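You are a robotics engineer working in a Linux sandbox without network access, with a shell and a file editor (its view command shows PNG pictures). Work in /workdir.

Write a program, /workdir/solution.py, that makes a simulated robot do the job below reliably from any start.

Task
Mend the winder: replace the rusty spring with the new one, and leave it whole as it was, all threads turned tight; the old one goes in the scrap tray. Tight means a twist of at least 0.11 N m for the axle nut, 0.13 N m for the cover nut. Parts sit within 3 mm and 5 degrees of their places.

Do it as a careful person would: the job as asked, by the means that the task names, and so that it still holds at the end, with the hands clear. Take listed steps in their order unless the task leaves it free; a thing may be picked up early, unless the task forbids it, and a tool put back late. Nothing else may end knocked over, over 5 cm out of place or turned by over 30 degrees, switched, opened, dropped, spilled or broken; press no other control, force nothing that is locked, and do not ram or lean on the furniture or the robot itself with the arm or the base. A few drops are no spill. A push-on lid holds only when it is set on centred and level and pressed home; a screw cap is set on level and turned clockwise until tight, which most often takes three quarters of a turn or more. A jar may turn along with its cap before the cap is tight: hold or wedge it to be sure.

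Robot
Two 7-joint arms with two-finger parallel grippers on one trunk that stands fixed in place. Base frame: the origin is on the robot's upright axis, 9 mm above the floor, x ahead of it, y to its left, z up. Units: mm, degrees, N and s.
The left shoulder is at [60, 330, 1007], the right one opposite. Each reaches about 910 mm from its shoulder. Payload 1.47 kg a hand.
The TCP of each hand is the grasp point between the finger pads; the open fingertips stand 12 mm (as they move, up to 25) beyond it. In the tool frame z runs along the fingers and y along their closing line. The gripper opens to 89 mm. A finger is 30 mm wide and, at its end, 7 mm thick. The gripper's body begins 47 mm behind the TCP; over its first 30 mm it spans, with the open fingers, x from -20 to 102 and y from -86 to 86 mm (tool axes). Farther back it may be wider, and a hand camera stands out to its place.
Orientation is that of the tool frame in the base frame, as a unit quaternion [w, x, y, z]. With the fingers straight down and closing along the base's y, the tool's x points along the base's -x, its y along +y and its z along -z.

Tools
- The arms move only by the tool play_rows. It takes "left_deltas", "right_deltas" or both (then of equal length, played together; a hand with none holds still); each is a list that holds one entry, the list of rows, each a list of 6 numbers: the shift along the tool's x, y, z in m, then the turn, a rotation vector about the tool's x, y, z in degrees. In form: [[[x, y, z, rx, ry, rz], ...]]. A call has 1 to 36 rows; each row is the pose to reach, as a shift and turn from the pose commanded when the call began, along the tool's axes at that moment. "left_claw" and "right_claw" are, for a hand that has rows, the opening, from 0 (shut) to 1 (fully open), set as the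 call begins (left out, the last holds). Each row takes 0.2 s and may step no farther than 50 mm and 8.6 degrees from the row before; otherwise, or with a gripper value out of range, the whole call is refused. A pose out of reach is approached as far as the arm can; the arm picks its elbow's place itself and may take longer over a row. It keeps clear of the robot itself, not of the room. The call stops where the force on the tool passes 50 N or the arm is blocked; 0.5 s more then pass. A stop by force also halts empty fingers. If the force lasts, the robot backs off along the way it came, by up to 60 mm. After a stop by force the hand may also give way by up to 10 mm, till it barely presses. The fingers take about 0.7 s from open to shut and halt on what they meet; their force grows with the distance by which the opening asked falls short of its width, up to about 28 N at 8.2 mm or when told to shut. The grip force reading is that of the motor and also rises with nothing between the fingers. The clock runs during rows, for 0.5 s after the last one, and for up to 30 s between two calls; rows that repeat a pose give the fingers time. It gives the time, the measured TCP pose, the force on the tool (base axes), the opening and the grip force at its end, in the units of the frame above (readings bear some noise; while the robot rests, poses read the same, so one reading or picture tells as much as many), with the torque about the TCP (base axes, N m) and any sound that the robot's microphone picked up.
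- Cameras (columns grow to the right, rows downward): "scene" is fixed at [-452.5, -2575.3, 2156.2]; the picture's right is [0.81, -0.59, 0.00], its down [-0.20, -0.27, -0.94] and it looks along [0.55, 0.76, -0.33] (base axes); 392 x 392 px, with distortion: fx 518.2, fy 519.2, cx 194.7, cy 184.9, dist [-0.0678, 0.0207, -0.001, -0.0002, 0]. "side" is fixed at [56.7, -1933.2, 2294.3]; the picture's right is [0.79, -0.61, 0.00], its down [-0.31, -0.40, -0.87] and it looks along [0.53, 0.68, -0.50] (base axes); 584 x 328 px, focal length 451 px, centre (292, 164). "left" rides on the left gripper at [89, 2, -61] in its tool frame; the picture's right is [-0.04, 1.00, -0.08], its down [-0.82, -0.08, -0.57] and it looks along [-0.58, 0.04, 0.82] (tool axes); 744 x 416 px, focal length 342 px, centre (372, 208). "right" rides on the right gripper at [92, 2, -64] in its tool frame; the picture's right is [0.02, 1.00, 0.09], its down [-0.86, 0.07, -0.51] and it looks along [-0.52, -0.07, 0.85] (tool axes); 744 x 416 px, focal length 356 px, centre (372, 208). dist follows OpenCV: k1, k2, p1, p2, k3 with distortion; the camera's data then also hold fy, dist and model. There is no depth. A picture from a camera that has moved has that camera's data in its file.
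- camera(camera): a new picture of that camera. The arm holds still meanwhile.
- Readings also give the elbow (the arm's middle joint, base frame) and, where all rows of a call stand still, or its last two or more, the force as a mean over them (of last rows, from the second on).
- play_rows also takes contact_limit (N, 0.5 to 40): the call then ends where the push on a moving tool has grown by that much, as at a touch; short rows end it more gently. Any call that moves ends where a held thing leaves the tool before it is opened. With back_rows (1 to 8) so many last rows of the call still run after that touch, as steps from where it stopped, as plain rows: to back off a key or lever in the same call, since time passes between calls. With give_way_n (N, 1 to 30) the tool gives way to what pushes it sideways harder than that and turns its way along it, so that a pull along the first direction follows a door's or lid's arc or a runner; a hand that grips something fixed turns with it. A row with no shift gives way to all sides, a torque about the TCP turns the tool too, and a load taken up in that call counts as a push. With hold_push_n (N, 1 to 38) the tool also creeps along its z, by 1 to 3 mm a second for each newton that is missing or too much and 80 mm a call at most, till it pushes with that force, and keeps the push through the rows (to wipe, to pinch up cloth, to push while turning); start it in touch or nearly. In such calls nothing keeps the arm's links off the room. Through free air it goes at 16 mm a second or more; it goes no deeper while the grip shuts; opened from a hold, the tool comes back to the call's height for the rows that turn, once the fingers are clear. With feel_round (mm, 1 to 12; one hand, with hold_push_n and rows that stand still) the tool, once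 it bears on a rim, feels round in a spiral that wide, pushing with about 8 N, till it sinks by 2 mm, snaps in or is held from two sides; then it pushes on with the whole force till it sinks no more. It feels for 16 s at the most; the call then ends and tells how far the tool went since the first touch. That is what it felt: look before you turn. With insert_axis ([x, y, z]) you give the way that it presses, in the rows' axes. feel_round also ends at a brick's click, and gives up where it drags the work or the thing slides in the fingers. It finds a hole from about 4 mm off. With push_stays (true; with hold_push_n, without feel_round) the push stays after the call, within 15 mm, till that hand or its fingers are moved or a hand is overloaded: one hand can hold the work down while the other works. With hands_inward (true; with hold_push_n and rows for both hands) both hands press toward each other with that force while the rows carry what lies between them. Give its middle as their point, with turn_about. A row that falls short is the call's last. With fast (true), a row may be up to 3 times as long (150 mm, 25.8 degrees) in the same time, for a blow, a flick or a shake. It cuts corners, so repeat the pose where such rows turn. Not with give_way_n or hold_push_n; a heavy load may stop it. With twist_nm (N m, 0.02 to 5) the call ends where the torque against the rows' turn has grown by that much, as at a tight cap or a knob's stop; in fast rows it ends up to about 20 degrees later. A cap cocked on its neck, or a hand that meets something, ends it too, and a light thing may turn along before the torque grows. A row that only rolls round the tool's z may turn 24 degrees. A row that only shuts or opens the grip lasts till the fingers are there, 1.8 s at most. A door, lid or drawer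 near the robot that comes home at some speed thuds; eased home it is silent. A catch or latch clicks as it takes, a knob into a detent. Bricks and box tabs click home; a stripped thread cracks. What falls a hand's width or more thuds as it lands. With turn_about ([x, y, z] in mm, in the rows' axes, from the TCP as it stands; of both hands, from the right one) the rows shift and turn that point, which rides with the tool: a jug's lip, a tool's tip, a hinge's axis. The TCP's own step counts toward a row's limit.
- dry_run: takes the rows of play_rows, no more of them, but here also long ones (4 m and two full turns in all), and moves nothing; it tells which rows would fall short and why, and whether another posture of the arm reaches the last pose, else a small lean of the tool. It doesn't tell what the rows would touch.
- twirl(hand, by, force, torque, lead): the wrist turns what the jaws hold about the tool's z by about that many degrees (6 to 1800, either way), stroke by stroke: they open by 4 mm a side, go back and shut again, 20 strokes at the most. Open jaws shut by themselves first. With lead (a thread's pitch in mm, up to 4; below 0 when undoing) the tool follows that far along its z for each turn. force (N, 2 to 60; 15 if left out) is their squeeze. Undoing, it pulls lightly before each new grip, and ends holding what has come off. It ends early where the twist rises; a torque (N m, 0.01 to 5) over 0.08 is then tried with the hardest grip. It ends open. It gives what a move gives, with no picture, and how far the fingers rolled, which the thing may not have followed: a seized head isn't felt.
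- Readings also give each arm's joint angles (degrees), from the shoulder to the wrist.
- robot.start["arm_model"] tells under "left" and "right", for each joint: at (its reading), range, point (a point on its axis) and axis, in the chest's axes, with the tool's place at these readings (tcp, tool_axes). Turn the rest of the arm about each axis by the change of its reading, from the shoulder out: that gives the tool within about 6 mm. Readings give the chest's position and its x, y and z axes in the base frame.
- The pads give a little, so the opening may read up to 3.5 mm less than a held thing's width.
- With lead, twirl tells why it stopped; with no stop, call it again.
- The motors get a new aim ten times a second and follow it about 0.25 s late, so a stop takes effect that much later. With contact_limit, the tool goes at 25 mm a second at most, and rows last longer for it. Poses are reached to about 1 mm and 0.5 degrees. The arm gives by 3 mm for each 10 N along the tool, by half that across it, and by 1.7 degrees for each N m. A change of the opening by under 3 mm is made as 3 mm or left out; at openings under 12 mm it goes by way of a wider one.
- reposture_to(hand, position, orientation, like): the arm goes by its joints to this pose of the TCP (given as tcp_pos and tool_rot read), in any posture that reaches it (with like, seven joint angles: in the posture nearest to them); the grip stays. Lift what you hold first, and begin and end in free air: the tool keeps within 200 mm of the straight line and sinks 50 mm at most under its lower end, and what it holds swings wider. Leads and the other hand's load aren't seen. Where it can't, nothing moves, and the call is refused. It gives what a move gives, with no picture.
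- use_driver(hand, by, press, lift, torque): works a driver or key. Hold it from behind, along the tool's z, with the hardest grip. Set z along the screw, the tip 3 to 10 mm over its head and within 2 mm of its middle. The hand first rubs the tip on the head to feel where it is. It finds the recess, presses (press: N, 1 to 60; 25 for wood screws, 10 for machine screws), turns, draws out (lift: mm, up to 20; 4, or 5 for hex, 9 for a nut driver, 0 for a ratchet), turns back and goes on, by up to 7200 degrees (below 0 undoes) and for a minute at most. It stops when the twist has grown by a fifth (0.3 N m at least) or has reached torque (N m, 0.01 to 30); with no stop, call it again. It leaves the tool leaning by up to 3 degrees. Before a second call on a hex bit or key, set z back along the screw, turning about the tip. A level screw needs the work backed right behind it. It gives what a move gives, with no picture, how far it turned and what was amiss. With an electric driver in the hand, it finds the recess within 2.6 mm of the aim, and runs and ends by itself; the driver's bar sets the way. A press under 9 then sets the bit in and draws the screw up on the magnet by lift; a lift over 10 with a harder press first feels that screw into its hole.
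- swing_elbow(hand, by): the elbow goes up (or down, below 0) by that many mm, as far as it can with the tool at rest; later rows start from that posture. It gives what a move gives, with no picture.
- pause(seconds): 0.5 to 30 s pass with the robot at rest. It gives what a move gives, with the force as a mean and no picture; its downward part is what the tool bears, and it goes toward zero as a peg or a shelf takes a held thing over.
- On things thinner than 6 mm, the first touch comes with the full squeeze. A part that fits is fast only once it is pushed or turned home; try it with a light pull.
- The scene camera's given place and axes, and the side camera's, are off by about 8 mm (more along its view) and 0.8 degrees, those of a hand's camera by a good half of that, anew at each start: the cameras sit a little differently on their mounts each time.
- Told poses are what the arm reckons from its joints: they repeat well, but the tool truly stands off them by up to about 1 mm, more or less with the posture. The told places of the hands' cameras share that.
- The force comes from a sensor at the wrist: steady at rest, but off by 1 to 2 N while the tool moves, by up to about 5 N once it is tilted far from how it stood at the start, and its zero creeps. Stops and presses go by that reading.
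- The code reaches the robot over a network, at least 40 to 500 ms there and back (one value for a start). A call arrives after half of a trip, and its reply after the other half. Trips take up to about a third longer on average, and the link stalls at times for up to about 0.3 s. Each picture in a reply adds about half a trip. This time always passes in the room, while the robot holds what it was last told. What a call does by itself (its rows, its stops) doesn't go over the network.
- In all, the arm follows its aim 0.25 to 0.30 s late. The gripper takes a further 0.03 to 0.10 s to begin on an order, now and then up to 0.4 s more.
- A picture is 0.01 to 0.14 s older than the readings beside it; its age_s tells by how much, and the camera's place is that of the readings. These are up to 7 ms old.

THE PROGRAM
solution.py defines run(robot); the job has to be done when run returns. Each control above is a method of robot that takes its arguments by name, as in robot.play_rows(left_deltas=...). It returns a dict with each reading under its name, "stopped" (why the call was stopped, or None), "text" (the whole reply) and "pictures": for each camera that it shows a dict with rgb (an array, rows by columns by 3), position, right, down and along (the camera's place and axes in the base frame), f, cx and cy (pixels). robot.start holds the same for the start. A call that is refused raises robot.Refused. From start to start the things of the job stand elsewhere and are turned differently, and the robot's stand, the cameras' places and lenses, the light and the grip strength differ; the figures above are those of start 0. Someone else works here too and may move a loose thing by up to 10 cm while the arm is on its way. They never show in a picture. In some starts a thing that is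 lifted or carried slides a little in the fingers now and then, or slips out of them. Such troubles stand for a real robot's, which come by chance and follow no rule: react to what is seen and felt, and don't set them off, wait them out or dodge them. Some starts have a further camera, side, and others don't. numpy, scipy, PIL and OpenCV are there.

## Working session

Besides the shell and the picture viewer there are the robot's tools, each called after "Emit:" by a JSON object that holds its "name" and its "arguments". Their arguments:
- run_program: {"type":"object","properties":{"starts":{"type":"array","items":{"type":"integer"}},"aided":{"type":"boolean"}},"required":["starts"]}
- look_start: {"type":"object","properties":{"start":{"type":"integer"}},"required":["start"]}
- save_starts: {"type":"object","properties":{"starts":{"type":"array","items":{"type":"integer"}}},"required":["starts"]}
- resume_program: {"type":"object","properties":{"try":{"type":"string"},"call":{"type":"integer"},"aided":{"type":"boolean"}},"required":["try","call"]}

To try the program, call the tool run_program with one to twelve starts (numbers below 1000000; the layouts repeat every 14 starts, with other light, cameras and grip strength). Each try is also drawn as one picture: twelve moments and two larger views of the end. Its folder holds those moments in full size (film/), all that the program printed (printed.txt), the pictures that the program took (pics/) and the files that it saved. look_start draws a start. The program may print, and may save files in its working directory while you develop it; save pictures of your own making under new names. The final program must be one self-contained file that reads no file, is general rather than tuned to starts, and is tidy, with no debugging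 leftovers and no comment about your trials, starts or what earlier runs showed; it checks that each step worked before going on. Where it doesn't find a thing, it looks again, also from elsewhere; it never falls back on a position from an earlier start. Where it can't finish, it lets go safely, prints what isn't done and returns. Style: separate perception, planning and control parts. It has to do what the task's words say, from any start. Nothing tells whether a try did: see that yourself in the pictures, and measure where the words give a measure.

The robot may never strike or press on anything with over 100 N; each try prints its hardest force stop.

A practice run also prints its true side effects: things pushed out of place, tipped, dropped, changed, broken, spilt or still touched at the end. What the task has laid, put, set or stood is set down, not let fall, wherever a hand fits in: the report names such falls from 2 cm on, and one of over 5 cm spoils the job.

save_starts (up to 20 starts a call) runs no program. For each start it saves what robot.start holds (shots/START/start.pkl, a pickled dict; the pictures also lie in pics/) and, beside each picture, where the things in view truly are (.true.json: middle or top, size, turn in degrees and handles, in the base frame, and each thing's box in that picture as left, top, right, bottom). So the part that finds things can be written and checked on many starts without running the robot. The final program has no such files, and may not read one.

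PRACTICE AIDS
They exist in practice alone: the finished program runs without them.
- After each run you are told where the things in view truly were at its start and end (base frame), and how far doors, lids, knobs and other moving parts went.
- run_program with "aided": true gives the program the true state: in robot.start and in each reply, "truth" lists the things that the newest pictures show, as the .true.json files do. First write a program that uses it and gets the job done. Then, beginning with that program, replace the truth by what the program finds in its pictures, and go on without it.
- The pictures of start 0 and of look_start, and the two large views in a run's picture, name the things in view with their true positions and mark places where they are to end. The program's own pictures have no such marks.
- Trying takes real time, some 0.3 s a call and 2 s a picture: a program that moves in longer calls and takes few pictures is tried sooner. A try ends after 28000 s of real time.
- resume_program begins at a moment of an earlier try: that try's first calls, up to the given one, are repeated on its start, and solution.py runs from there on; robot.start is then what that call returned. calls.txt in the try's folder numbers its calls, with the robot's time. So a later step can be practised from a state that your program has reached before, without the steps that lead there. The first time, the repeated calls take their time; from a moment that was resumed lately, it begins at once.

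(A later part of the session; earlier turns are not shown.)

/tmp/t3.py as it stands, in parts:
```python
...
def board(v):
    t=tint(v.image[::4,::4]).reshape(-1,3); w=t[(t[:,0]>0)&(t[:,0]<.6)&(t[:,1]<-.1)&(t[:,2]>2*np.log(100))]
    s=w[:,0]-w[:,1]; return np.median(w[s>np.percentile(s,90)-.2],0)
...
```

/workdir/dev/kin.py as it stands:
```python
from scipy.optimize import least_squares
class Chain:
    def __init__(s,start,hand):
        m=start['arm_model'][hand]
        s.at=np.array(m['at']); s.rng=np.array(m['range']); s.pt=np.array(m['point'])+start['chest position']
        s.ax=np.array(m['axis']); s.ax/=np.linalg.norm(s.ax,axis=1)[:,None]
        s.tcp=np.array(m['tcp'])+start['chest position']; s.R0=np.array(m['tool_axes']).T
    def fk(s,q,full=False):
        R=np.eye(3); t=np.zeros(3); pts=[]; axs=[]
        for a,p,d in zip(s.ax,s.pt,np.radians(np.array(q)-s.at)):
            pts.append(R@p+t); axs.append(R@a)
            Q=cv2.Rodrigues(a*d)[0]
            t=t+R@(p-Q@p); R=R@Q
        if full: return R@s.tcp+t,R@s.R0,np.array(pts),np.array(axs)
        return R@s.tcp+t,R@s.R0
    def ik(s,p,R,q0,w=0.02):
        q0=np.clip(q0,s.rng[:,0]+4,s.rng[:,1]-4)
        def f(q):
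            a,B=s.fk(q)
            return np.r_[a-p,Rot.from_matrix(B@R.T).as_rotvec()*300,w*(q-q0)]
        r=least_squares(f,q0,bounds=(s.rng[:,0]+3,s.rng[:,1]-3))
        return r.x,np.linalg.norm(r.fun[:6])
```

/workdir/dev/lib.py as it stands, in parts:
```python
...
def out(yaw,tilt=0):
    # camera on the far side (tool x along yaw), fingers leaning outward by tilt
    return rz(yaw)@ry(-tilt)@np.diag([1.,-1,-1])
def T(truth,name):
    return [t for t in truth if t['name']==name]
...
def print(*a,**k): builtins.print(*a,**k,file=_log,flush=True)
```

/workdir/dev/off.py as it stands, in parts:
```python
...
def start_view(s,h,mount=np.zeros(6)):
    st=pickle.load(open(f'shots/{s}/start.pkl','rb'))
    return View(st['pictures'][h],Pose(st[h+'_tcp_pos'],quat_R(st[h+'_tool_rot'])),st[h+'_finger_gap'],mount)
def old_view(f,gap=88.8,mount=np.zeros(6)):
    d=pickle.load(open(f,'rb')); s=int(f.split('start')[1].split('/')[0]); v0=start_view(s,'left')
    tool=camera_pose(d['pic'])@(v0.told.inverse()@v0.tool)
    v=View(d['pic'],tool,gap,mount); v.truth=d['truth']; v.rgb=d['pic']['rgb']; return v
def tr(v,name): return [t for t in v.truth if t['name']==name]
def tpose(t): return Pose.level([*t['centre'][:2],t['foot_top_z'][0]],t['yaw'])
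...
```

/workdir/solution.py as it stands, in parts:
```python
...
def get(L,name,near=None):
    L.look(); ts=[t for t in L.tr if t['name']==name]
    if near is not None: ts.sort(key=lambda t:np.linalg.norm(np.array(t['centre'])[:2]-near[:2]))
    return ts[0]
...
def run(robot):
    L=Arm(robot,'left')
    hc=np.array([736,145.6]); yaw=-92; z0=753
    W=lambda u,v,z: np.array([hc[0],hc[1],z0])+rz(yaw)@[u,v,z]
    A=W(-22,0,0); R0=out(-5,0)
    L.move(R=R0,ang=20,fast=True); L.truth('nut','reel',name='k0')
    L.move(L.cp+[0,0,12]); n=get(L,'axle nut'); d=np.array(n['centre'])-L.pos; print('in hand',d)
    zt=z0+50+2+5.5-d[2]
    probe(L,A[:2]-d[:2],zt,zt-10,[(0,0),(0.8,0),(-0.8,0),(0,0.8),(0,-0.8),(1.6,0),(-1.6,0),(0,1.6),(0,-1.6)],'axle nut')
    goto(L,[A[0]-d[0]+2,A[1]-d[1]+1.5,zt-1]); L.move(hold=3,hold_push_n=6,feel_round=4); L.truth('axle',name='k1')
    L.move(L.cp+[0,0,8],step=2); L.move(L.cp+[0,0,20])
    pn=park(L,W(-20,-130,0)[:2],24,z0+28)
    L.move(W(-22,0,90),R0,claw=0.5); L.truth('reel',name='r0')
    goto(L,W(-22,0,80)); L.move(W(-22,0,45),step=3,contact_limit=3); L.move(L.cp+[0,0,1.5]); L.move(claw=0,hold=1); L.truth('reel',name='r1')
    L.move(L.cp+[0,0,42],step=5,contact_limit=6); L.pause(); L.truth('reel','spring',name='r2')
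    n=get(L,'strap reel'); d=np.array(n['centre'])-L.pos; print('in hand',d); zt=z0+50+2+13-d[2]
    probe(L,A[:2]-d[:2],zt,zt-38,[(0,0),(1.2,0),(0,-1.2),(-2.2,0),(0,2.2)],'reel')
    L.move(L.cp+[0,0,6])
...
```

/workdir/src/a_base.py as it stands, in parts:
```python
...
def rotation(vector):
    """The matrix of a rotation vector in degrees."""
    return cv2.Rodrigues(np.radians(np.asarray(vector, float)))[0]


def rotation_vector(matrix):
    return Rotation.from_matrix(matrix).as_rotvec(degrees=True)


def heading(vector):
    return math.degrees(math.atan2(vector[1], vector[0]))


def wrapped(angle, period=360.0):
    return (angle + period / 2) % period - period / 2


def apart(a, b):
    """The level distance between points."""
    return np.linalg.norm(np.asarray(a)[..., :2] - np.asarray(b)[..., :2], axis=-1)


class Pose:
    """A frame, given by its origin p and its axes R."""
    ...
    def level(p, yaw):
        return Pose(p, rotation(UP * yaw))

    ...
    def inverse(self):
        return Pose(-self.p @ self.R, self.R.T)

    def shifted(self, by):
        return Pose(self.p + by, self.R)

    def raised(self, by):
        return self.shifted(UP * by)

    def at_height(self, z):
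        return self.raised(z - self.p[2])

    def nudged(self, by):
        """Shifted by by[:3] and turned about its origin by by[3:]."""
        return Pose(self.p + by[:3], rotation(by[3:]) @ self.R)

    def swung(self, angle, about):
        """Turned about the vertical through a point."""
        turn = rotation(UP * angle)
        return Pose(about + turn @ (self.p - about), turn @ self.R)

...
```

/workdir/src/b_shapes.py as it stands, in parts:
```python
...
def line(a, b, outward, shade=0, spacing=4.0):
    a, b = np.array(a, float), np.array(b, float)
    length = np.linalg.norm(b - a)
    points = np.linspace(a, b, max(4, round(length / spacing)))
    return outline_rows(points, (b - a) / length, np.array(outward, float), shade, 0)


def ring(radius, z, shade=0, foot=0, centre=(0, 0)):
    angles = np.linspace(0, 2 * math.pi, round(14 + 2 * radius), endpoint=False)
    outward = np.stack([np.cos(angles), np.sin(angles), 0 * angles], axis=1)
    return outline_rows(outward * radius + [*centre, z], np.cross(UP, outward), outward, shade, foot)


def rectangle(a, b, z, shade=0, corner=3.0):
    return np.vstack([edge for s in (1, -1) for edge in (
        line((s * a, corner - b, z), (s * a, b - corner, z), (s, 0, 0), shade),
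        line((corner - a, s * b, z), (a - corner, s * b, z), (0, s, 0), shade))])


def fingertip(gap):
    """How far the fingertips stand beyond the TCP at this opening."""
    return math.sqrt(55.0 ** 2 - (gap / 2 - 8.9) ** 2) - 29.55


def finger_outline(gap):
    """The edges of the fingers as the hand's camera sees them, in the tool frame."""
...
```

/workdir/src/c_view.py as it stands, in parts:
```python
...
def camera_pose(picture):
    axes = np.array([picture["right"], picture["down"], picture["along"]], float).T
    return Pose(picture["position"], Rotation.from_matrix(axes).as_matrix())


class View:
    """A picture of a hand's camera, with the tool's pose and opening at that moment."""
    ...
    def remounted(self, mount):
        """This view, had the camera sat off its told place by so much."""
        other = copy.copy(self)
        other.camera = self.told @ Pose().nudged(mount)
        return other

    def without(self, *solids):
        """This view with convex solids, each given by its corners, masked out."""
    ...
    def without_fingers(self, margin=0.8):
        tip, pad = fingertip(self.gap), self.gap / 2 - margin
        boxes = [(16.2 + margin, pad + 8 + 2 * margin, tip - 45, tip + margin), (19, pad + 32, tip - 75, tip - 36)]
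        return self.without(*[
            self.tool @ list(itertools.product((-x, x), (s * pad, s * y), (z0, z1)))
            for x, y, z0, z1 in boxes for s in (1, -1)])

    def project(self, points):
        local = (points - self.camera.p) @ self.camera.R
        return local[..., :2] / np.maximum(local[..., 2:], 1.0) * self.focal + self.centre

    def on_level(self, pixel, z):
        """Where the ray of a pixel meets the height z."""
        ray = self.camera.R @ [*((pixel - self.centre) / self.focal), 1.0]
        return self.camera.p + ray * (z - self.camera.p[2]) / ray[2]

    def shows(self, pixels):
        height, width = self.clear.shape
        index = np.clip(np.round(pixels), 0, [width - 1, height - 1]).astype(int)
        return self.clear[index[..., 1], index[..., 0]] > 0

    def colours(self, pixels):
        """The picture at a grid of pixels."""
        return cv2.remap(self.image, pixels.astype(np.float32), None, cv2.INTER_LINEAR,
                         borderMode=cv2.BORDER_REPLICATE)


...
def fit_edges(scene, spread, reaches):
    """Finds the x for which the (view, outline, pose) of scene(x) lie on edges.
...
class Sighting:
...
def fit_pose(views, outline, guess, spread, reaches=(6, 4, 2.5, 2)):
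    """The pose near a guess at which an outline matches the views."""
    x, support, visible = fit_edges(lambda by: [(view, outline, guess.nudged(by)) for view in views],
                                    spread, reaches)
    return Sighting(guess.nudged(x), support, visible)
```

```bash
cd /workdir; python - <<'E'
s=open('src/b_shapes.py').read()
s=s.replace('''def rectangle(a, b, z, shade=0, corner=3.0):
    return np.vstack([edge for s in (1, -1) for edge in (
        line((s * a, corner - b, z), (s * a, b - corner, z), (s, 0, 0), shade),
        line((corner - a, s * b, z), (a - corner, s * b, z), (0, s, 0), shade))])
''','''def rectangle(a, b, z, shade=0, x=0.0, corner=3.0):
    return np.vstack([edge for s in (1, -1) for edge in (
        line((x + s * a, corner - b, z), (x + s * a, b - corner, z), (s, 0, 0), shade),
        line((x + corner - a, s * b, z), (x + a - corner, s * b, z), (0, s, 0), shade))])


def drum(radius, foot, top, bore):
    return np.vstack([ring(radius, top), ring(radius, foot, foot=1), ring(bore, top, -1)])
''')
s+='''@dataclass(frozen=True)
class Thread:
    pitch: float
    turns: float
    torque: float  # what it is tightened to, well over what the task asks

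    @property
    def length(self):
        return self.pitch * self.turns


@dataclass(frozen=True, eq=False)
class Kind:
    """A kind of part. Its frame lies in its foot, on the axis by which it is gripped."""
    name: str
    outline: np.ndarray
    height: float
    width: float  # where the fingers take it
    tips: float  # the height of the fingertips in that grip
    entry: float  # the height over its seat at which its pin goes in
    face: tuple = None  # inner radius, outer radius and height of the face that marks it
    tint: tuple = None  # the least and the most tint of that face
    thread: Thread = None

    @property
    def radius(self):
        return apart(self.outline, (0, 0)).max()

    def solid(self, pose, margin=1.5):
        """Points that span the part, with a margin."""
        rim = self.outline[:, :3] + margin * self.outline[:, 6:9]
        return pose @ np.vstack([rim + UP * margin, rim * [1, 1, 0] - UP * margin])


# The winder's frame lies on the board under the axle, with x along the housing.
MIDDLE = 22.0
STUDS = ((-40.0, -41.0), (84.0, 41.0))
WINDER_HEIGHT = 59.0
HOUSING_RIM = np.vstack([rectangle(74.6, 53.7, 16, 1, MIDDLE, 5), rectangle(72.0, 51.1, 16, -1, MIDDLE, 5)])
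COVER_TOP = np.vstack([rectangle(75, 54, 23, 1, MIDDLE), ring(21, 41.5), ring(21, 23, foot=1)])

COVER = Kind("cover", np.vstack([COVER_TOP] + [ring(3.15, 23, -1, centre=stud) for stud in STUDS]),
             height=43, width=42, tips=26, entry=11)
COVER_NUT = Kind("cover nut", drum(9.6, 3, 12, 2.55), height=12, width=19.5, tips=2, entry=8,
                 face=(2.55, 9.6, 12), tint=((-0.6, 0.0, -3.0), (0.1, 0.9, -0.6)), thread=Thread(0.8, 5.4, 0.2))
AXLE_NUT = Kind("axle nut", drum(11.5, 3, 11, 3.05), height=11, width=23, tips=2, entry=8,
                face=(3.05, 11.5, 11), tint=((-0.4, 0.15, -1.2), (-0.04, 0.9, 1.0)), thread=Thread(1.0, 6.0, 0.19))
REEL = Kind("reel", np.vstack([drum(15.2, 15, 26, 4.3), ring(44, 15), ring(46, 0, foot=1)]),
            height=26, width=30, tips=17, entry=34,
            face=(15.2, 44, 15), tint=((-0.3, 0.08, -1.3), (0.0, 0.5, 0.1)))
NEW_SPRING = Kind("new spring", drum(25.6, 0, 11.8, 4.25), height=12, width=51, tips=2, entry=46,
                  face=(4.25, 25.6, 11.8), tint=((-0.4, 0.2, -0.9), (-0.1, 0.9, 0.5)))
RUSTY_SPRING = Kind("rusty spring", NEW_SPRING.outline, height=12, width=51, tips=2, entry=46,
                    face=NEW_SPRING.face, tint=((-0.06, -0.5, -1.8), (0.55, 0.35, -0.3)))

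TRAY_RIM = rectangle(47.5, 47.5, 24, corner=12)
TRAY_FLOOR = 4.0


'''
open('src/b_shapes.py','w').write(s)
E
cat > src/d_find.py <<'E'
MOUNT_SPREAD = (3, 3, 5, 0.3, 0.3, 0.3)


def mount_from_fingers(view):
    """How far the camera sits off its told place, by the look of the open fingers."""
    outline = finger_outline(view.gap)
    for start in sorted(itertools.product((0, -5, 5), (0, -5, 5), (0, -8, 8)), key=np.linalg.norm):
        start = np.array([*start, 0, 0, 0], float)
        x, support, visible = fit_edges(lambda by: [(view.remounted(start + by), outline, view.tool)],
                                        MOUNT_SPREAD, (20, 12, 8, 5, 3, 2))
        if support > 0.85 and visible > 0.5:
            return start + x
    return None


def mount_from_cover(views, mount, cover):
    """Refines the camera's place and the cover's together, over views from several sides."""
    masked = [view.without_fingers() for view in views]

    def scene(by):
        fingers = [(view.remounted(mount + by[:6]), finger_outline(view.gap), view.tool) for view in views]
        return fingers + [(view.remounted(mount + by[:6]), COVER_TOP, cover.nudged(by[6:])) for view in masked]

    x, support, _ = fit_edges(scene, (1, 1, 1, 0.3, 0.3, 0.3, 3, 3, 3, 0, 0, 2), (5, 3, 2, 2))
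    return mount + x[:6], Sighting(cover.nudged(x[6:]), support, 1.0)


def tints(colours):
    """Redness, blueness and lightness, as logarithms."""
    red, green, blue = np.moveaxis(2 * np.log(np.maximum(colours, 20)), -1, 0)
    return np.stack([red - green, blue - green, green], axis=-1)


def board_tint(view):
    """The tint of the wooden board in this view: that of its most orange large part."""
    seen = tints(view.image[::4, ::4]).reshape(-1, 3)
    warm = seen[(seen[:, 0] > 0) & (seen[:, 0] < 0.5) & (seen[:, 1] < -0.1) & (seen[:, 2] > 9.6)]
    if len(warm) < 100:
        return np.median(seen, axis=0)
    depth = warm[:, 0] - warm[:, 1]
    return np.median(warm[depth > np.percentile(depth, 90) - 0.2], axis=0)


class TopView:
    """A view redrawn as from straight above, true to scale at the height of its centre.

    Its tints are taken against the board's, which undoes the camera's colour cast.
    """

    def __init__(self, view, centre, span, cell):
        steps = np.arange(-round(span / cell), round(span / cell) + 1) * cell
        x, y = np.meshgrid(steps, steps)
        self.points = np.stack([x, y, 0 * x], axis=-1) + centre
        self.cell = cell
        pixels = view.project(self.points)
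        self.seen = view.shows(pixels)
        self.colours = view.colours(pixels)
        self.tints = tints(self.colours) - board_tint(view)

    def boxes(self, mask, least_area):
        """The middle, length, width and heading of the box round each patch of a mask."""
        mask = cv2.morphologyEx((mask & self.seen).astype(np.uint8), cv2.MORPH_OPEN, np.ones((3, 3), np.uint8))
        for contour in cv2.findContours(mask, cv2.RETR_EXTERNAL, cv2.CHAIN_APPROX_SIMPLE)[0]:
            if cv2.contourArea(contour) * self.cell ** 2 > least_area:
                (x, y), (a, b), angle = cv2.minAreaRect(contour)
                middle = self.points[0, 0] + np.array([x, y, 0]) * self.cell
                yield middle, max(a, b) * self.cell, min(a, b) * self.cell, angle + (0 if a > b else 90)


def best_of(sightings, support, visible):
    good = [one for one in sightings if one.support > support and one.visible > visible]
    return max(good, key=lambda one: one.support).pose if good else None


def spot_cover(view):
    """The pose of the cover, wherever it lies in the view; its size gives its height."""
    depth = 250.0
    top = TopView(view, view.on_level(view.centre, view.camera.p[2] - depth), 420, 1.5)
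    red, blue, light = np.moveaxis(top.tints, -1, 0)
    sightings = []
    for least_light in (0.15, 0.0):
        for middle, length, width, yaw in top.boxes((red > -0.32) & (blue > 0.11) & (light > least_light), 2500):
            if 1.15 < length / width < 1.65:
                middle = view.camera.p + (middle - view.camera.p) * 258 / (length + width)
                for turn in (0, 180):
                    guess = Pose.level(middle, yaw + turn) @ Pose((-MIDDLE, 0, -23))
                    sightings.append(fit_pose([view], COVER_TOP, guess, (8, 8, 15, 0, 0, 4), (14, 9, 6, 4, 2.5, 2)))
    return best_of(sightings, 0.7, 0.7)


def spot_tray(view, board):
    """The pose of the red tray, which stands at about the height of the board."""
    top = TopView(view, view.on_level(view.centre, board + 24), 380, 1.5)
    sightings = []
    for middle, length, width, yaw in top.boxes(top.tints[..., 0] > 0.4, 2500):
        if width > 75 and length < 135:
            for shift in itertools.product((0, -6, 6), (0, -6, 6), (0,)):
                guess = Pose.level(middle + shift, yaw).at_height(board)
                sightings.append(fit_pose([view], TRAY_RIM, guess, (5, 5, 3, 0, 0, 5), (9, 6, 4, 2.5, 2)))
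    return best_of(sightings, 0.6, 0.55)


def spot_round(view, kind, near, span, others=()):
    """The pose of a round part that stands at about the height of near and within span of it."""
    inner, outer, height = kind.face
    cell = 0.6 if span < 80 else 1.0
    top = TopView(view, near + UP * height, span + outer + 2, cell)
    dx, dy = (cv2.Sobel(top.colours, cv2.CV_32F, *order) / (8 * cell) for order in ((1, 0), (0, 1)))
    xx, yy, xy = (dx * dx).sum(2), (dy * dy).sum(2), (dx * dy).sum(2)
    weight = top.seen / (xx + yy + 30)

    steps = np.arange(-round(outer / cell) - 2, round(outer / cell) + 3) * cell
    x, y = np.meshgrid(steps, steps)
    radius, angle = np.hypot(x, y), np.arctan2(y, x)
    rims = sum(np.exp(-((radius - edge) / 0.7) ** 2) / math.sqrt(edge) for edge in (inner, outer))
    rims /= rims.sum()
    roundness = (cv2.filter2D((xx - yy) * weight, -1, rims * np.cos(2 * angle))
                 + cv2.filter2D(2 * xy * weight, -1, rims * np.sin(2 * angle)))
    face = (radius > inner + 1) & (radius < outer - 1)
    share = cv2.filter2D(top.seen.astype(np.float32), -1, face / face.sum())
    tint = cv2.filter2D(top.tints * top.seen[..., None], -1, face / face.sum()) / (share[..., None] + 1e-3)
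    roundness *= ((tint > kind.tint[0]) & (tint < kind.tint[1])).all(2) & (apart(top.points, near) <= span)
    for other in others:
        roundness *= apart(top.points, other) > outer

    sightings = []
    while len(sightings) < 5 and roundness.max() > 0.2:
        peak = top.points[np.unravel_index(roundness.argmax(), roundness.shape)]
        roundness *= apart(top.points, peak) > 2.5
        sightings.append(fit_pose([view], kind.outline, Pose(peak - UP * height), (2, 2, 2, 0, 0, 0), (4, 3, 2, 2)))
    return best_of(sightings, 0.65, 0.6)


def spot(view, kind, near, span, others=()):
    """The pose of a part within span of a point, or None."""
    view = view.without_fingers()
    if kind is not COVER:
        return spot_round(view, kind, near, span, others)
    pose = spot_cover(view)
    return pose if pose is not None and apart(pose.p, near) <= span else None


def measure(view, kind, guess, span):
    """The exact pose of a part whose height is known and whose place is nearly, or None."""
    view = view.without_fingers()
    if kind is COVER:
        return best_of([fit_pose([view], COVER_TOP, guess, (3, 3, 1, 0, 0, 2), (9, 6, 4, 2.5, 2))], 0.6, 0.4)
    pose = spot_round(view, kind, guess.p, span)
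    if pose is None:
        return None
    face = UP * kind.face[2]
    start = Pose(view.on_level(view.project(pose.p + face), guess.p[2] + face[2]) - face)
    return fit_pose([view], kind.outline, start, (1, 1, 0.3, 0, 0, 0), (3, 2, 2)).pose


def measure_held(view, kind, expected):
    """The pose of the part between the fingers, where it may have slid or tipped, or None."""
    view = view.without_fingers()
    spread = (1.5, 1.5, 1.5, 2, 2, 2 if kind is COVER else 0)
    sighting = fit_pose([view], kind.outline, expected, spread, (5, 3, 2, 2))
    if sighting.support > 0.9:
        return sighting.pose
    sightings = [sighting]
    ahead = np.cross(UP, view.tool.R[:, 1])
    for slide, sink, tip in itertools.product((0, -3, 3), (0, 3, 6, -3), (0, -9, 9)):
        guess = expected.nudged(np.r_[ahead * slide - UP * sink, view.tool.R[:, 1] * tip])
        sightings.append(fit_pose([view], kind.outline, guess, np.multiply(spread, 2), (7, 5, 3, 2, 2)))
    return best_of(sightings, 0.6, 0.3)


def measure_winder(view, winder, closed):
    """The winder's pose by its cover or by the rim of its open housing, or None."""
    view = view.without_fingers()
    lift = 16 if closed else 0
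    sighting = fit_pose([view], COVER_TOP if closed else HOUSING_RIM, winder.raised(lift), (2, 2, 1, 0, 0, 1.5))
    pose = best_of([sighting], 0.6, 0.35)
    return None if pose is None else pose.raised(-lift)


class BoardMap:
    """Where the board round the winder was bare when it was last seen."""
    CELL, SPAN = 3.0, 420

    def __init__(self, view, centre):
        self.centre = centre
        self.points = TopView(view, centre, self.SPAN, self.CELL).points
        self.bare = np.zeros(self.points.shape[:2], bool)
        self.update(view)

    def update(self, view):
        top = TopView(view.without_fingers(3), self.centre, self.SPAN, self.CELL)
        red, blue, light = np.moveaxis(top.tints, -1, 0)
        wood = ((abs(red) < 0.1) & (abs(blue) < 0.13) & (light > -0.45)).astype(np.uint8)
        steep = top.seen & (apart(self.points, view.camera.p) < 1.2 * (view.camera.p[2] - self.centre[2]))
        self.bare[steep] = cv2.medianBlur(wood, 3)[steep] > 0


E
cat > /tmp/t4.py <<'E'
exec(open('/workdir/dev/off.py').read())
import time
KN={k.name:k for k in (COVER_NUT,AXLE_NUT,NEW_SPRING,RUSTY_SPRING)}; KN['strap reel']=REEL; KN['winder cover']=COVER
for s,run,names in ((3,'008','s0 i0 i1 j1'),(3,'010','o0 o1'),(13,'008','s0 i0 i1 j1'),(0,'008','s0'),(9,'008','s0'),(1,'007','s0')):
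    m=mount_from_fingers(start_view(s,'left'))
    for n in names.split():
        v=old_view(f'runs/{run}_start{s}/{n}.pkl',60.5 if n=='o1' else 88.8,m); out=[]; t0=time.time()
        z0=tr(v,'winder work board')[0]['foot_top_z'][0]+15
        for t in v.truth:
            if t['name'] in KN:
                k=KN[t['name']]; T=tpose(t); vis=v.without_fingers().shows(v.project(T@k.outline[:,:3])).mean()
                if k is COVER: T=T@Pose((-22,0,0))
                oth=[tpose(u).p for u in tr(v,t['name']) if u is not t]
                p=spot(v,k,T.p+[20,20,0],130,oth)
                out.append(f"{k.name}:{'None(%.1f)'%vis if p is None else np.round(p.p-T.p,1)}")
            if t['name']=='scrap tray':
                p=spot_tray(v.without_fingers(),z0); T=tpose(t); out.append(f"tray:{None if p is None else (np.round(p.p-T.p,1),round(wrapped(p.yaw-T.yaw,90),1))}")
        print(s,n,round(time.time()-t0,1),' '.join(out))
E
python /tmp/t4.py
```

```text
3 s0 0.3 new spring:None(0.6) cover:[-0.3 -0.6 -1.4] cover nut:[-0.1  0.2 -1.9] cover nut:[0.6 0.5 2.9] tray:(array([ 1.9,  0.7, -4.5]), 0.7)
3 i0 0.3 new spring:[ 0.1  0.2 -0.7] reel:[ 0.6 -0.3  0.1] cover:None(0.4) axle nut:[ 0.1 -0.5 -0.1] cover nut:None(0.1) cover nut:[ 0.1 -0.2 -0. ] tray:(array([ 2. ,  0.4, -5. ]), 0.6)
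3 i1 0.3 new spring:[ 0.5  0.5 -0.6] reel:[ 2.6 -0.6 -2.3] cover:None(0.5) axle nut:[ 1.5 -0.7  3.2] cover nut:None(0.4) cover nut:[-0.5  0.1 -1.3] tray:None
3 j1 0.3 new spring:[ 0.5  0.2 -0.4] reel:[0.5 0.4 0.7] cover:None(0.5) axle nut:[-0.5  0.8 -2. ] cover nut:[ 0.9 -0.5  0. ] cover nut:[-1.5  0.3 -2.3] tray:None
3 o0 0.4 new spring:[ 0.7  0.3 -0.7] reel:None(0.3) cover:None(0.4) axle nut:[ 0.1 -0.4 -1. ] cover nut:None(0.2) cover nut:[ 0.4 -0.2 -0.5] rusty spring:[ 1.6 -1.5  2.9] tray:(array([  4.9,  -4.4, -10.3]), 0.7)
3 o1 0.4 new spring:[-0.9 -0.2 -2.1] reel:None(0.4) cover:[-0.7 -0.2 -1.6] axle nut:[-0.2 -0.3 -0.9] cover nut:None(0.0) cover nut:[-0.6 -0.1 -1.3] rusty spring:[ 0.2 -0.2 -0.8] tray:None
13 s0 0.2 new spring:[-1.2 -0.4  0.4] cover:[-0.6 -0.8 -0.4] cover nut:[-1.  -0.7 -1.9] cover nut:[-1.1 -1.4 -2.5] tray:None
13 i0 0.3 new spring:[-1.  -0.6  0.2] reel:[-0.9 -0.8  0.1] cover:None(0.2) axle nut:[ 0.4 -1.4  2.2] cover nut:None(0.0) cover nut:None(0.0) tray:(array([ 3.9, 15.4,  4. ]), 0.6)
13 i1 0.3 new spring:[-1.1 -0.8 -0.4] reel:[-1.  -0.7 -0.1] cover:None(0.3) axle nut:[ 0.9 -1.   2.2] cover nut:None(0.0) cover nut:None(0.0) tray:None
13 j1 0.3 new spring:[-1.3 -0.8 -0.2] reel:[-1.3 -1.   0.1] cover:None(0.3) cover nut:None(0.0) cover nut:None(0.0) tray:None
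0 s0 0.2 new spring:[1.9 0.  0.3] cover:[ 1.9  0.4 -0.7] cover nut:[ 1.2  0.8 -2.7] cover nut:[2.4 1.5 3.5] tray:(array([ 3. , -0.1, -1.5]), 0.4)
9 s0 0.2 new spring:[ 2.6 -1.6 -0.3] cover:[ 2.2 -1.1  0.5] cover nut:[ 1.  -0.6 -2.9] cover nut:[1.9 0.2 4.1] tray:None
1 s0 0.2 new spring:[ 0.7  0.2 -0.6] cover:[ 1.2 -0.3 -1.4] cover nut:[ 0.4 -0.5 -2.8] cover nut:[ 1.4 -0.8 -1.3] tray:(array([ 0.5, -2.4, -3.2]), -0.2)
```

```bash
cd /workdir; cat > src/e_plan.py <<'E'
# ======================================================================================
# Planning
# ======================================================================================

TILTS = (0, 15, 20, 25, 30, 35, 40, 45)
FINGER_ROOM = 4.5  # between an open finger and the part


def tool_axes(yaw, tilt):
    """Fingers down with the camera toward yaw, their tips leaning that way by tilt."""
    return rotation(UP * yaw) @ rotation((0, -tilt, 0)) @ np.diag([1.0, -1.0, -1.0])


def grasp(kind, foot, yaw, tilt):
    """The tool's pose for gripping an upright part; a tilted finger holds it by its low corner."""
    sin, cos = math.sin(math.radians(tilt)), math.cos(math.radians(tilt))
    behind = min(15 * cos, 3 * cos / max(sin, 1e-6))
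    corner = Pose.level(foot, yaw) @ (-behind, 0, kind.tips - sin)
    axes = tool_axes(yaw, tilt)
    return Pose(corner - axes @ (-15, 0, fingertip(kind.width)), axes)


class Reach:
    """Where an arm can put its tool."""
    ARM, HAND, WRIST_OFFSET = 640.0, 246.8, 76.0

    def __init__(self, shoulder):
        self.shoulder = shoulder

    def bearing(self, point):
        return heading(point - self.shoulder)

    def spare(self, tool):
        """How much of the arm's length is left at this pose; below 0 it is out of reach."""
        x, y, z = (tool @ (0, 0, -self.HAND) - self.shoulder) @ tool.R
        return self.ARM - math.hypot(z, math.hypot(x, y) - self.WRIST_OFFSET)

    def has(self, tool, lift=0.0):
        return self.spare(tool) > 0 and self.spare(tool.raised(lift)) > 0

    def least_tilt(self, kind, foot, yaw, lift=60.0):
        """The least tilt at which a part can be gripped there and lifted, or None."""
        return next((tilt for tilt in TILTS if self.has(grasp(kind, foot, yaw, tilt), lift)), None)

    def station(self, distance, yaw, tilt):
        """A pose at the shoulder's height; yaw counts toward the robot's middle."""
        yaw = -math.copysign(1, self.shoulder[1]) * yaw
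        return Pose(Pose.level(self.shoulder, yaw) @ (distance, 0, 0), tool_axes(yaw, tilt))

    def rest(self):
        return self.station(450, 5, 0)

    def lookouts(self):
        return [self.station(distance, yaw, 22) for distance in (590, 500, 680) for yaw in (18, 40, -5)]

    def viewpoint(self, lens, target, distance, aside=0.0, least_tilt=20):
        """A pose from which the camera, mounted at lens, looks down on the target."""
        for tilt in range(least_tilt, 61, 5):
            axes = tool_axes(self.bearing(target) + aside, tilt)
            tool = Pose(target - axes @ (lens @ (0, -0.08 * distance, distance)), axes)
            if self.has(tool):
                return tool
        return None


@dataclass
class Stroke:
    """How a nut is turned: with this tilt, between these two yaws of the tool."""
    tilt: float
    low: float
    high: float

    @property
    def middle(self):
        return (self.low + self.high) / 2

    @property
    def angle(self):
        return self.high - self.low


def plan_stroke(reach, kind, foot):
    """The most upright grip that leaves room for a useful stroke, or None."""
    if reach.has(grasp(kind, foot, 0, 0), 30):
        return Stroke(0, -150, 150)
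    bearing = reach.bearing(foot)
    for wanted, tilt in itertools.product((55, 40, 25), TILTS[1:]):
        for half in range(70, wanted - 1, -5):
            if all(reach.has(grasp(kind, foot, bearing + yaw, tilt), 20) for yaw in (-half, 0, half)):
                return Stroke(tilt, bearing - half, bearing + half)
    return None


def finger_clearance(board, kind, foot, yaw):
    """The room between the open fingers round a part and whatever else is on the board."""
    distances = apart(board.points, foot)
    things = board.points[~board.bare & (distances > kind.radius + 6) & (distances < kind.radius + 45)]
    if kind.tips > 10 or len(things) == 0:
        return 30.0
    x, y, _ = abs(Pose.level(foot, yaw).inverse() @ things).T
    return np.maximum(x - 17, y - (kind.width / 2 + FINGER_ROOM + 8)).min()


def plan_grips(reach, board, kind, foot, liked_yaw, least_tilt=0):
    """The ways to grip a loose part, as (cost, yaw, tilt), the best first."""
    grips = []
    for turn in range(-90, 91, 10):
        yaw = liked_yaw + turn
        tilt = reach.least_tilt(kind, foot, yaw)
        if tilt is not None and abs(yaw) <= 90 and reach.has(grasp(kind, foot, yaw, max(tilt, least_tilt)), 60):
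            tilt = max(tilt, least_tilt)
            crowding = max(0.0, 8 - finger_clearance(board, kind, foot, yaw))
            grips.append((tilt + abs(turn) / 10 + crowding ** 2, yaw, tilt))
    return sorted(grips)


def footprint(kind, yaw):
    """The cells of the board's map that a part and the fingers round it need."""
    steps = np.arange(-42, 43) * BoardMap.CELL
    x, y = np.meshgrid(steps, steps)
    if kind is COVER:
        along, across, _ = np.moveaxis(np.stack([x, y, 0 * x], axis=-1) @ rotation(UP * yaw), -1, 0)
        return ((abs(along - MIDDLE) < 75 + 12) & (abs(across) < 54 + 12)).astype(np.uint8)
    return (np.hypot(x, y) < max(kind.radius + 12, kind.width / 2 + 24)).astype(np.uint8)


def plan_spot(board, reach, kind, later, yaw, toward):
    """A free spot for a part, in upright reach and near a point, or None.

    Room is left for the larger ones among the kinds that are to be laid down later.
    """
    free = board.bare.astype(np.uint8)
    reachable = apart(board.points, reach.shoulder) < reach.ARM + reach.WRIST_OFFSET - 14
    larger = sorted((other for other in later if other.radius > kind.radius + 5), key=lambda other: -other.radius)
    for each in larger + [kind]:
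        needed = footprint(each, yaw)
        fits = (cv2.erode(free, needed, borderValue=0) > 0) & reachable
        if not fits.any():
            continue
        distances = apart(board.points, toward if each is kind else board.centre)
        cell = np.unravel_index(np.where(fits, distances, np.inf).argmin(), fits.shape)
        if each is kind:
            return board.points[cell].copy()
        taken = np.zeros_like(free)
        taken[cell] = 1
        free[cv2.dilate(taken, needed[::-1, ::-1]) > 0] = 0
    return None


def carrying(tool, held, foot, yaw):
    """The tool's pose, at about this yaw, that stands the held part upright on foot.

    held is the part's pose while the tool is at tool.
    """
    upright = rotation(np.degrees(np.cross(held.R[:, 2], UP)))
    turn = rotation(UP * (yaw - tool.yaw)) @ upright
    return Pose(foot + turn @ (tool.p - held.p), turn @ tool.R)


E
cat > src/f_arm.py <<'E'
# ======================================================================================
# Control
# ======================================================================================

OPEN = 89.0
WORK_POSTURE = (15.0, 10.0, 0.0, 125.0, 0.0, 45.0, 0.0)


class Mishap(Exception):
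    """A step didn't work, and may be tried again."""


class Failure(Exception):
    """The job can't go on."""


class Arm:
    """One arm with its gripper and camera."""

    def __init__(self, robot, hand):
        self.robot, self.hand = robot, hand
        start = robot.start
        self.reach = Reach(np.add(start["chest position"], start["arm_model"][hand]["point"][1]))
        self.read(start)
        self.aim = self.pose
        self.lens = self.pose.inverse() @ camera_pose(start["pictures"][hand])
        self.mount = mount_from_fingers(View(start["pictures"][hand], self.pose, self.gap, np.zeros(6)))
        self.part = None  # the part in the hand,
        self.hold = None  # and its pose in the tool frame

    def read(self, reply):
        w, x, y, z = reply[f"{self.hand}_tool_rot"]
        self.pose = Pose(reply[f"{self.hand}_tcp_pos"], Rotation.from_quat([x, y, z, w]).as_matrix())
        self.gap = reply[f"{self.hand}_finger_gap"]
        self.force = np.array(reply.get(f"{self.hand}_mean force", reply[f"{self.hand}_wrist_force"]), float)
        self.torque = np.array(reply[f"{self.hand}_torque"], float)

    def look(self):
        picture = self.robot.camera(camera=self.hand)["pictures"][self.hand]
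        mount = np.zeros(6) if self.mount is None else self.mount
        return View(picture, camera_pose(picture) @ self.lens.inverse(), self.gap, mount)

    def unfold(self):
        """Goes to rest in the posture that puts the camera on the far side of the hand."""
        goal = self.reach.rest()
        x, y, z, w = Rotation.from_matrix(goal.R).as_quat().tolist()
        self.read(self.robot.reposture_to(hand=self.hand, position=goal.p.tolist(), orientation=[w, x, y, z],
                                          like=list(WORK_POSTURE)))
        self.aim = self.pose

    def play(self, path, gap=None, **options):
        """Plays a list of poses; tells whether the call was stopped."""
        steps = [self.aim.inverse() @ pose for pose in path]
        options[f"{self.hand}_deltas"] = [[np.r_[step.p / 1000, rotation_vector(step.R)].tolist() for step in steps]]
        if gap is not None:
            options[f"{self.hand}_claw"] = min(1.0, gap / OPEN)
        reply = self.robot.play_rows(**options)
        self.read(reply)
        self.aim = self.pose if reply["stopped"] or "hold_push_n" in options else path[-1]
        return bool(reply["stopped"])

    def move(self, *goals, gap=None):
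        """Goes through free air from goal to goal, easing into and out of each leg."""
        path, start = [], self.aim
        for goal in goals:
            change = np.r_[goal.p - start.p, rotation_vector(goal.R @ start.R.T)]
            length = np.linalg.norm(change[:3])
            count = math.ceil(max(1, length / 30, math.sqrt(length / 4), np.linalg.norm(change[3:]) / 10))
            path += [start.nudged(change * (1 - math.cos(math.pi * k / count)) / 2) for k in range(1, count + 1)]
            start = goal
        for first in range(0, len(path), 36):
            if self.play(path[first:first + 36], gap, fast=True):
                raise Mishap("a move was stopped")

    def travel(self, goal, clear, gap=None):
        """Goes up, across with the TCP at least at the height clear, and down to the goal."""
        corners = [pose.at_height(clear) for pose in (self.aim, goal) if pose.p[2] < clear - 1]
        self.move(*corners, goal, gap=gap)

    def trim(self, goal):
        """Goes to a near goal, and takes out what the readings show to be left."""
        for _ in range(3):
            self.aim = self.pose
            if (np.linalg.norm(goal.p - self.pose.p) < 0.45
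                    and np.linalg.norm(rotation_vector(goal.R @ self.pose.R.T)) < 0.25):
                break
            self.move(goal, goal)

    def grip(self, gap):
        self.play([self.aim] * 3, gap)

    def slide(self, z, limit=3.0, gentle=0.0):
        """Goes straight up or down to z, the last gentle mm slowly; tells whether it met something."""
        heights = [self.aim.p[2]]
        while abs(z - heights[-1]) > 0.01:
            left = abs(z - heights[-1])
            step = min(left, 1.2) if left < gentle + 1.2 else min(5.0, left - gentle)
            heights.append(heights[-1] + math.copysign(step, z - heights[-1]))
        path = [self.aim.at_height(height) for height in heights[1:]]
        return any(self.play(path[first:first + 36], contact_limit=limit) for first in range(0, len(path), 36))

    def feel_for_hole(self):
        """Presses down and feels round till the held part sinks."""
        self.play([self.aim] * 4, hold_push_n=5, feel_round=4, insert_axis=(-UP @ self.aim.R).tolist())

    def swing(self, axis, angle, rise=0.0, gap=None, pace=25.0, **options):
        """Turns about the vertical through a point, after setting the fingers if a gap is given."""
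        count = math.ceil(abs(angle) / pace)
        shares = np.arange(0 if gap is not None else 1, count + 1) / count
        path = [self.aim.swung(angle * share, axis).raised(rise * share) for share in shares]
        return self.play(path, gap, fast=pace > 8.5, **options)

    def relieve(self, free_force):
        """Gives way sideways till the gripped thing no longer pushes on the hand."""
        for _ in range(4):
            push = (self.force - free_force) * (1, 1, 0)
            if np.linalg.norm(push) < 1.2:
                break
            self.play([self.aim.shifted(np.clip(0.18 * push, -1.5, 1.5))] * 3)

    def twist(self, axis):
        """The torque on the tool about the vertical through a point."""
        return self.torque[2] + np.cross(self.pose.p - axis, self.force)[2] / 1000

    def holds(self, kind):
        return abs(self.gap - kind.width) < 3.5


E
cat > src/g_job.py <<'E'
@dataclass(eq=False)
class Part:
    kind: Kind
    seat: tuple  # the place of its foot in the winder's frame
    pose: Pose = None  # where it was last seen or left


class Job:
    """The steps of the repair. Each begins with a look at where its part is, so it can be repeated."""
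    TRIES = 6

    def __init__(self, robot):
        self.robot = robot
        self.arms = [Arm(robot, hand) for hand in ("left", "right")]
        self.main = self.winder = self.board = self.tray = None
        self.closed = True
        self.nuts = [Part(COVER_NUT, (*stud, 39)) for stud in STUDS]
        self.cover, self.reel = Part(COVER, (0, 0, 16)), Part(REEL, (0, 0, 16))
        self.old, self.new = Part(RUSTY_SPRING, (0, 0, 4)), Part(NEW_SPRING, (0, 0, 4))
        self.stack = [*self.nuts, self.cover, Part(AXLE_NUT, (0, 0, 42)), self.reel]

    # ---- the order of the work

    def steps(self):
        return [("find the winder", self.survey, ()),
                *[(f"take off the {part.kind.name}", self.remove, (part,)) for part in [*self.stack, self.old]],
                ("lay the rusty spring in the scrap tray", self.scrap, ()),
                *[(f"fit the {part.kind.name}", self.install, (part,)) for part in [self.new, *self.stack[::-1]]]]

    def mend(self):
        """Does the job; returns the names of the steps that are not done."""
        steps = self.steps()
        try:
            while steps:
                self.attempt(*steps[0])
                del steps[0]
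        except Failure as failure:
            print(f"Stopping: {failure}.")
        for arm in self.arms:
            self.withdraw(arm)
        return [name for name, _, _ in steps]

    def attempt(self, name, step, arguments):
        for _ in range(self.TRIES):
            try:
                return step(*arguments)
            except (Mishap, self.robot.Refused) as mishap:
                print(f"While trying to {name}: {mishap}.")
                for arm in self.arms:
                    self.free_hand(arm)
        raise Failure(f"could not {name}")

    def free_hand(self, arm):
        """After a mishap: lays down what the hand still carries, or lets go of what stands."""
        try:
            if arm.part is not None and arm.holds(arm.part.kind):
                self.park(arm)
        except (Mishap, self.robot.Refused):
            arm.slide(self.winder.p[2] + 15)
        arm.part = None
        if self.winder is not None and arm.aim.p[2] < self.clear_height(arm) - 1:
            arm.grip(arm.gap + 2 * FINGER_ROOM)
            arm.slide(self.clear_height(arm), limit=10)

    def withdraw(self, arm):
        try:
            self.rest(arm)
        except (Mishap, self.robot.Refused) as mishap:
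            print(f"The {arm.hand} arm did not get back to rest: {mishap}.")

    # ---- getting about

    def clear_height(self, arm):
        """The TCP's height at which the fingers, and what they hold, pass over everything."""
        hanging = 32.0
        if arm.part is not None:
            hanging = arm.aim.p[2] - arm.part.kind.solid(arm.aim @ arm.hold)[:, 2].min()
        return self.winder.p[2] + (WINDER_HEIGHT if self.closed else 53) + hanging + 2

    def rest(self, arm):
        goal = arm.reach.rest()
        if np.linalg.norm(arm.aim.p - goal.p) > 20:
            arm.travel(goal, 0 if self.winder is None else self.clear_height(arm) + 40, OPEN)

    def go(self, arm, goal, gap=None):
        """Takes an arm to a pose, with the other one out of its way."""
        for other in self.arms:
            if other is not arm:
                self.rest(other)
        arm.travel(goal, 0 if self.winder is None else self.clear_height(arm), gap)

    def view_of(self, point, distance=230, arm=None, **how):
        """A picture from above a point, or None where no arm gets there."""
        nearest = min(self.arms, key=lambda one: apart(point, one.reach.shoulder) - 110 * (one is self.main))
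        arm = arm or nearest
        goal = arm.reach.viewpoint(arm.lens, point, distance, **how)
        if goal is None:
            return None
        self.go(arm, goal, OPEN)
        view = arm.look()
        if self.board is not None:
            self.board.update(view)
        return view

    # ---- finding things

    def survey(self):
        """Finds the winder, and learns how the cameras sit and where the board is free."""
        for arm in self.arms:
            arm.unfold()
        for arm in self.arms:
            for goal in arm.reach.lookouts():
                if arm.mount is None:
                    self.go(arm, goal, OPEN)
                    arm.mount = mount_from_fingers(arm.look())
        cover = self.first_sight_of_cover()
        arm = self.main = min(self.arms, key=lambda one: apart(cover.p, one.reach.shoulder))
        middle = cover @ (MIDDLE, 0, 23)
        views = [self.view_of(middle, 215, arm, aside=aside, least_tilt=tilt)
                 for aside, tilt in ((-45, 10), (45, 10), (10, 30))]
        if None in views:
            raise Failure("the winder is out of reach")
        mount, sighting = mount_from_cover(views, np.zeros(6) if arm.mount is None else arm.mount, cover)
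        if sighting.support < 0.6:
            raise Mishap("the views of the winder don't agree")
        arm.mount, self.winder = mount, sighting.pose.raised(-16)
        for part in [*self.stack, self.old]:
            part.pose = self.seat(part)
        self.board = BoardMap(views[-1], self.winder.p.copy())
        for side in (-140, 140):
            view = self.view_of(self.winder.p + (-70, side, 0), 340, arm)
            self.new.pose = self.new.pose or spot(view, NEW_SPRING, self.winder.p, 360)
            self.tray = self.tray or spot_tray(view.without_fingers(), self.winder.p[2])

    def first_sight_of_cover(self):
        for arm in self.arms:
            for goal in arm.reach.lookouts():
                self.go(arm, goal, OPEN)
                cover = spot_cover(arm.look().without_fingers())
                if cover is not None:
                    return cover
        raise Failure("the winder is nowhere to be seen")

    def search_points(self, last):
        """Where to look for a thing: where it was, round there, and then all over the bench."""
        round_last = [] if last is None else [last.p + shift for shift in ((0, 0, 0), (-70, 0, 0))]
        bench = [self.winder.p + (x, y, 0) for x in (0, -130) for y in (-280, -140, 0, 140, 280)]
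        return round_last + sorted(bench, key=lambda point: apart(point, (last or self.winder).p))

    def seat(self, part):
        return self.winder @ Pose(part.seat)

    def is_seated(self, part):
        """Whether the part is on its pin."""
        seat = self.seat(part)
        return apart(part.pose.p, seat.p) < 4 and -5 < part.pose.p[2] - seat.p[2] < 10

    def find(self, part):
        """Looks for a part till it is found, and notes where it is."""
        for point in self.search_points(part.pose):
            view = self.view_of(point)
            pose = None if view is None else self.spot_part(view, part, point)
            if pose is not None and (apart(pose.p, point) > 8 or abs(pose.p[2] - point[2]) > 8):
                pose = self.look_closer(part, pose, view)
            if pose is not None:
                seat = self.seat(part)
                levels = [seat.p[2]] if apart(pose.p, seat.p) < 4 else []
                levels += [self.winder.p[2], pose.p[2]]
                part.pose = pose.at_height(next(z for z in levels if abs(z - pose.p[2]) < 4.5))
                return
        raise Failure(f"the {part.kind.name} is nowhere to be seen")

    def spot_part(self, view, part, near):
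        """Finds a part in a view: at a point, else anywhere round it and at any height."""
        twins = [other.pose.p for other in self.nuts if other is not part and other.kind is part.kind]
        searches = [(near, 12)] + [((near[0], near[1], self.winder.p[2] + z), 170) for z in (0, -15, 14, 28, 40)]
        for centre, span in searches[:2] if part.kind is COVER else searches:
            pose = spot(view, part.kind, np.array(centre), span, twins)
            if pose is not None:
                return pose
        return None

    def look_closer(self, part, pose, first):
        """Confirms a part in a new place by a second view, which also gives its height."""
        second = self.view_of(pose.p + (0, 45, 0), 190, least_tilt=10)
        again = None if second is None else spot(second, part.kind, pose.p, 15)
        if again is None or part.kind is COVER:
            return again
        return fit_pose([first.without_fingers(), second.without_fingers()], part.kind.outline, again,
                        (3, 3, 8, 0, 0, 0), (6, 4, 3, 2)).pose

    def find_tray(self):
        for point in self.search_points(self.tray):
            view = self.view_of(point, 260)
            tray = None if view is None else spot_tray(view.without_fingers(), self.winder.p[2])
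            if tray is not None:
                self.tray = tray
                return view
        raise Failure("the scrap tray is nowhere to be seen")

    def check_winder(self, view):
        """Measures the winder anew, as it has some play between its chocks."""
        if not self.closed and self.is_seated(self.reel):
            view = view.without(REEL.solid(self.seat(self.reel)))
        pose = measure_winder(view, self.winder, self.closed)
        if pose is None:
            raise Mishap("the winder is not where it was")
        self.winder = pose

    def check_hold(self, arm):
        """Sees how the part lies in the hand; returns the view, with the part masked out."""
        kind = arm.part.kind
        if not arm.holds(kind):
            raise Mishap(f"the {kind.name} slipped out")
        view = arm.look()
        held = measure_held(view, kind, view.tool @ arm.hold)
        if held is None:
            raise Mishap(f"the {kind.name} is not as it was gripped")
        arm.hold = view.tool.inverse() @ held
        return view.without(kind.solid(held))

    # ---- picking up and laying down

    def straddle(self, arm, part, yaw, tilt):
        """Brings the open fingers round a part, with a last look from just above it."""
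        kind, seated = part.kind, self.is_seated(part)
        above = max(kind.height - kind.tips + 20, self.winder.p[2] + 48 - part.pose.p[2] - kind.tips)
        self.go(arm, grasp(kind, part.pose.p, yaw, tilt).raised(above), kind.width + 2 * FINGER_ROOM)
        view = arm.look()
        if seated:
            raised = part.pose.p[2] - self.seat(part).p[2]
            self.check_winder(view)
            part.pose = self.seat(part).raised(raised)
        else:
            pose = measure(view, kind, part.pose, 10)
            if pose is None:
                raise Mishap(f"the {kind.name} is no longer where it was")
            part.pose = pose
        goal = grasp(kind, part.pose.p, yaw, tilt)
        arm.trim(goal.raised(kind.height - kind.tips + 8))
        arm.slide(goal.p[2], gentle=2)
        if arm.pose.p[2] > goal.p[2] + 3:
            raise Mishap(f"a finger met something beside the {kind.name}")

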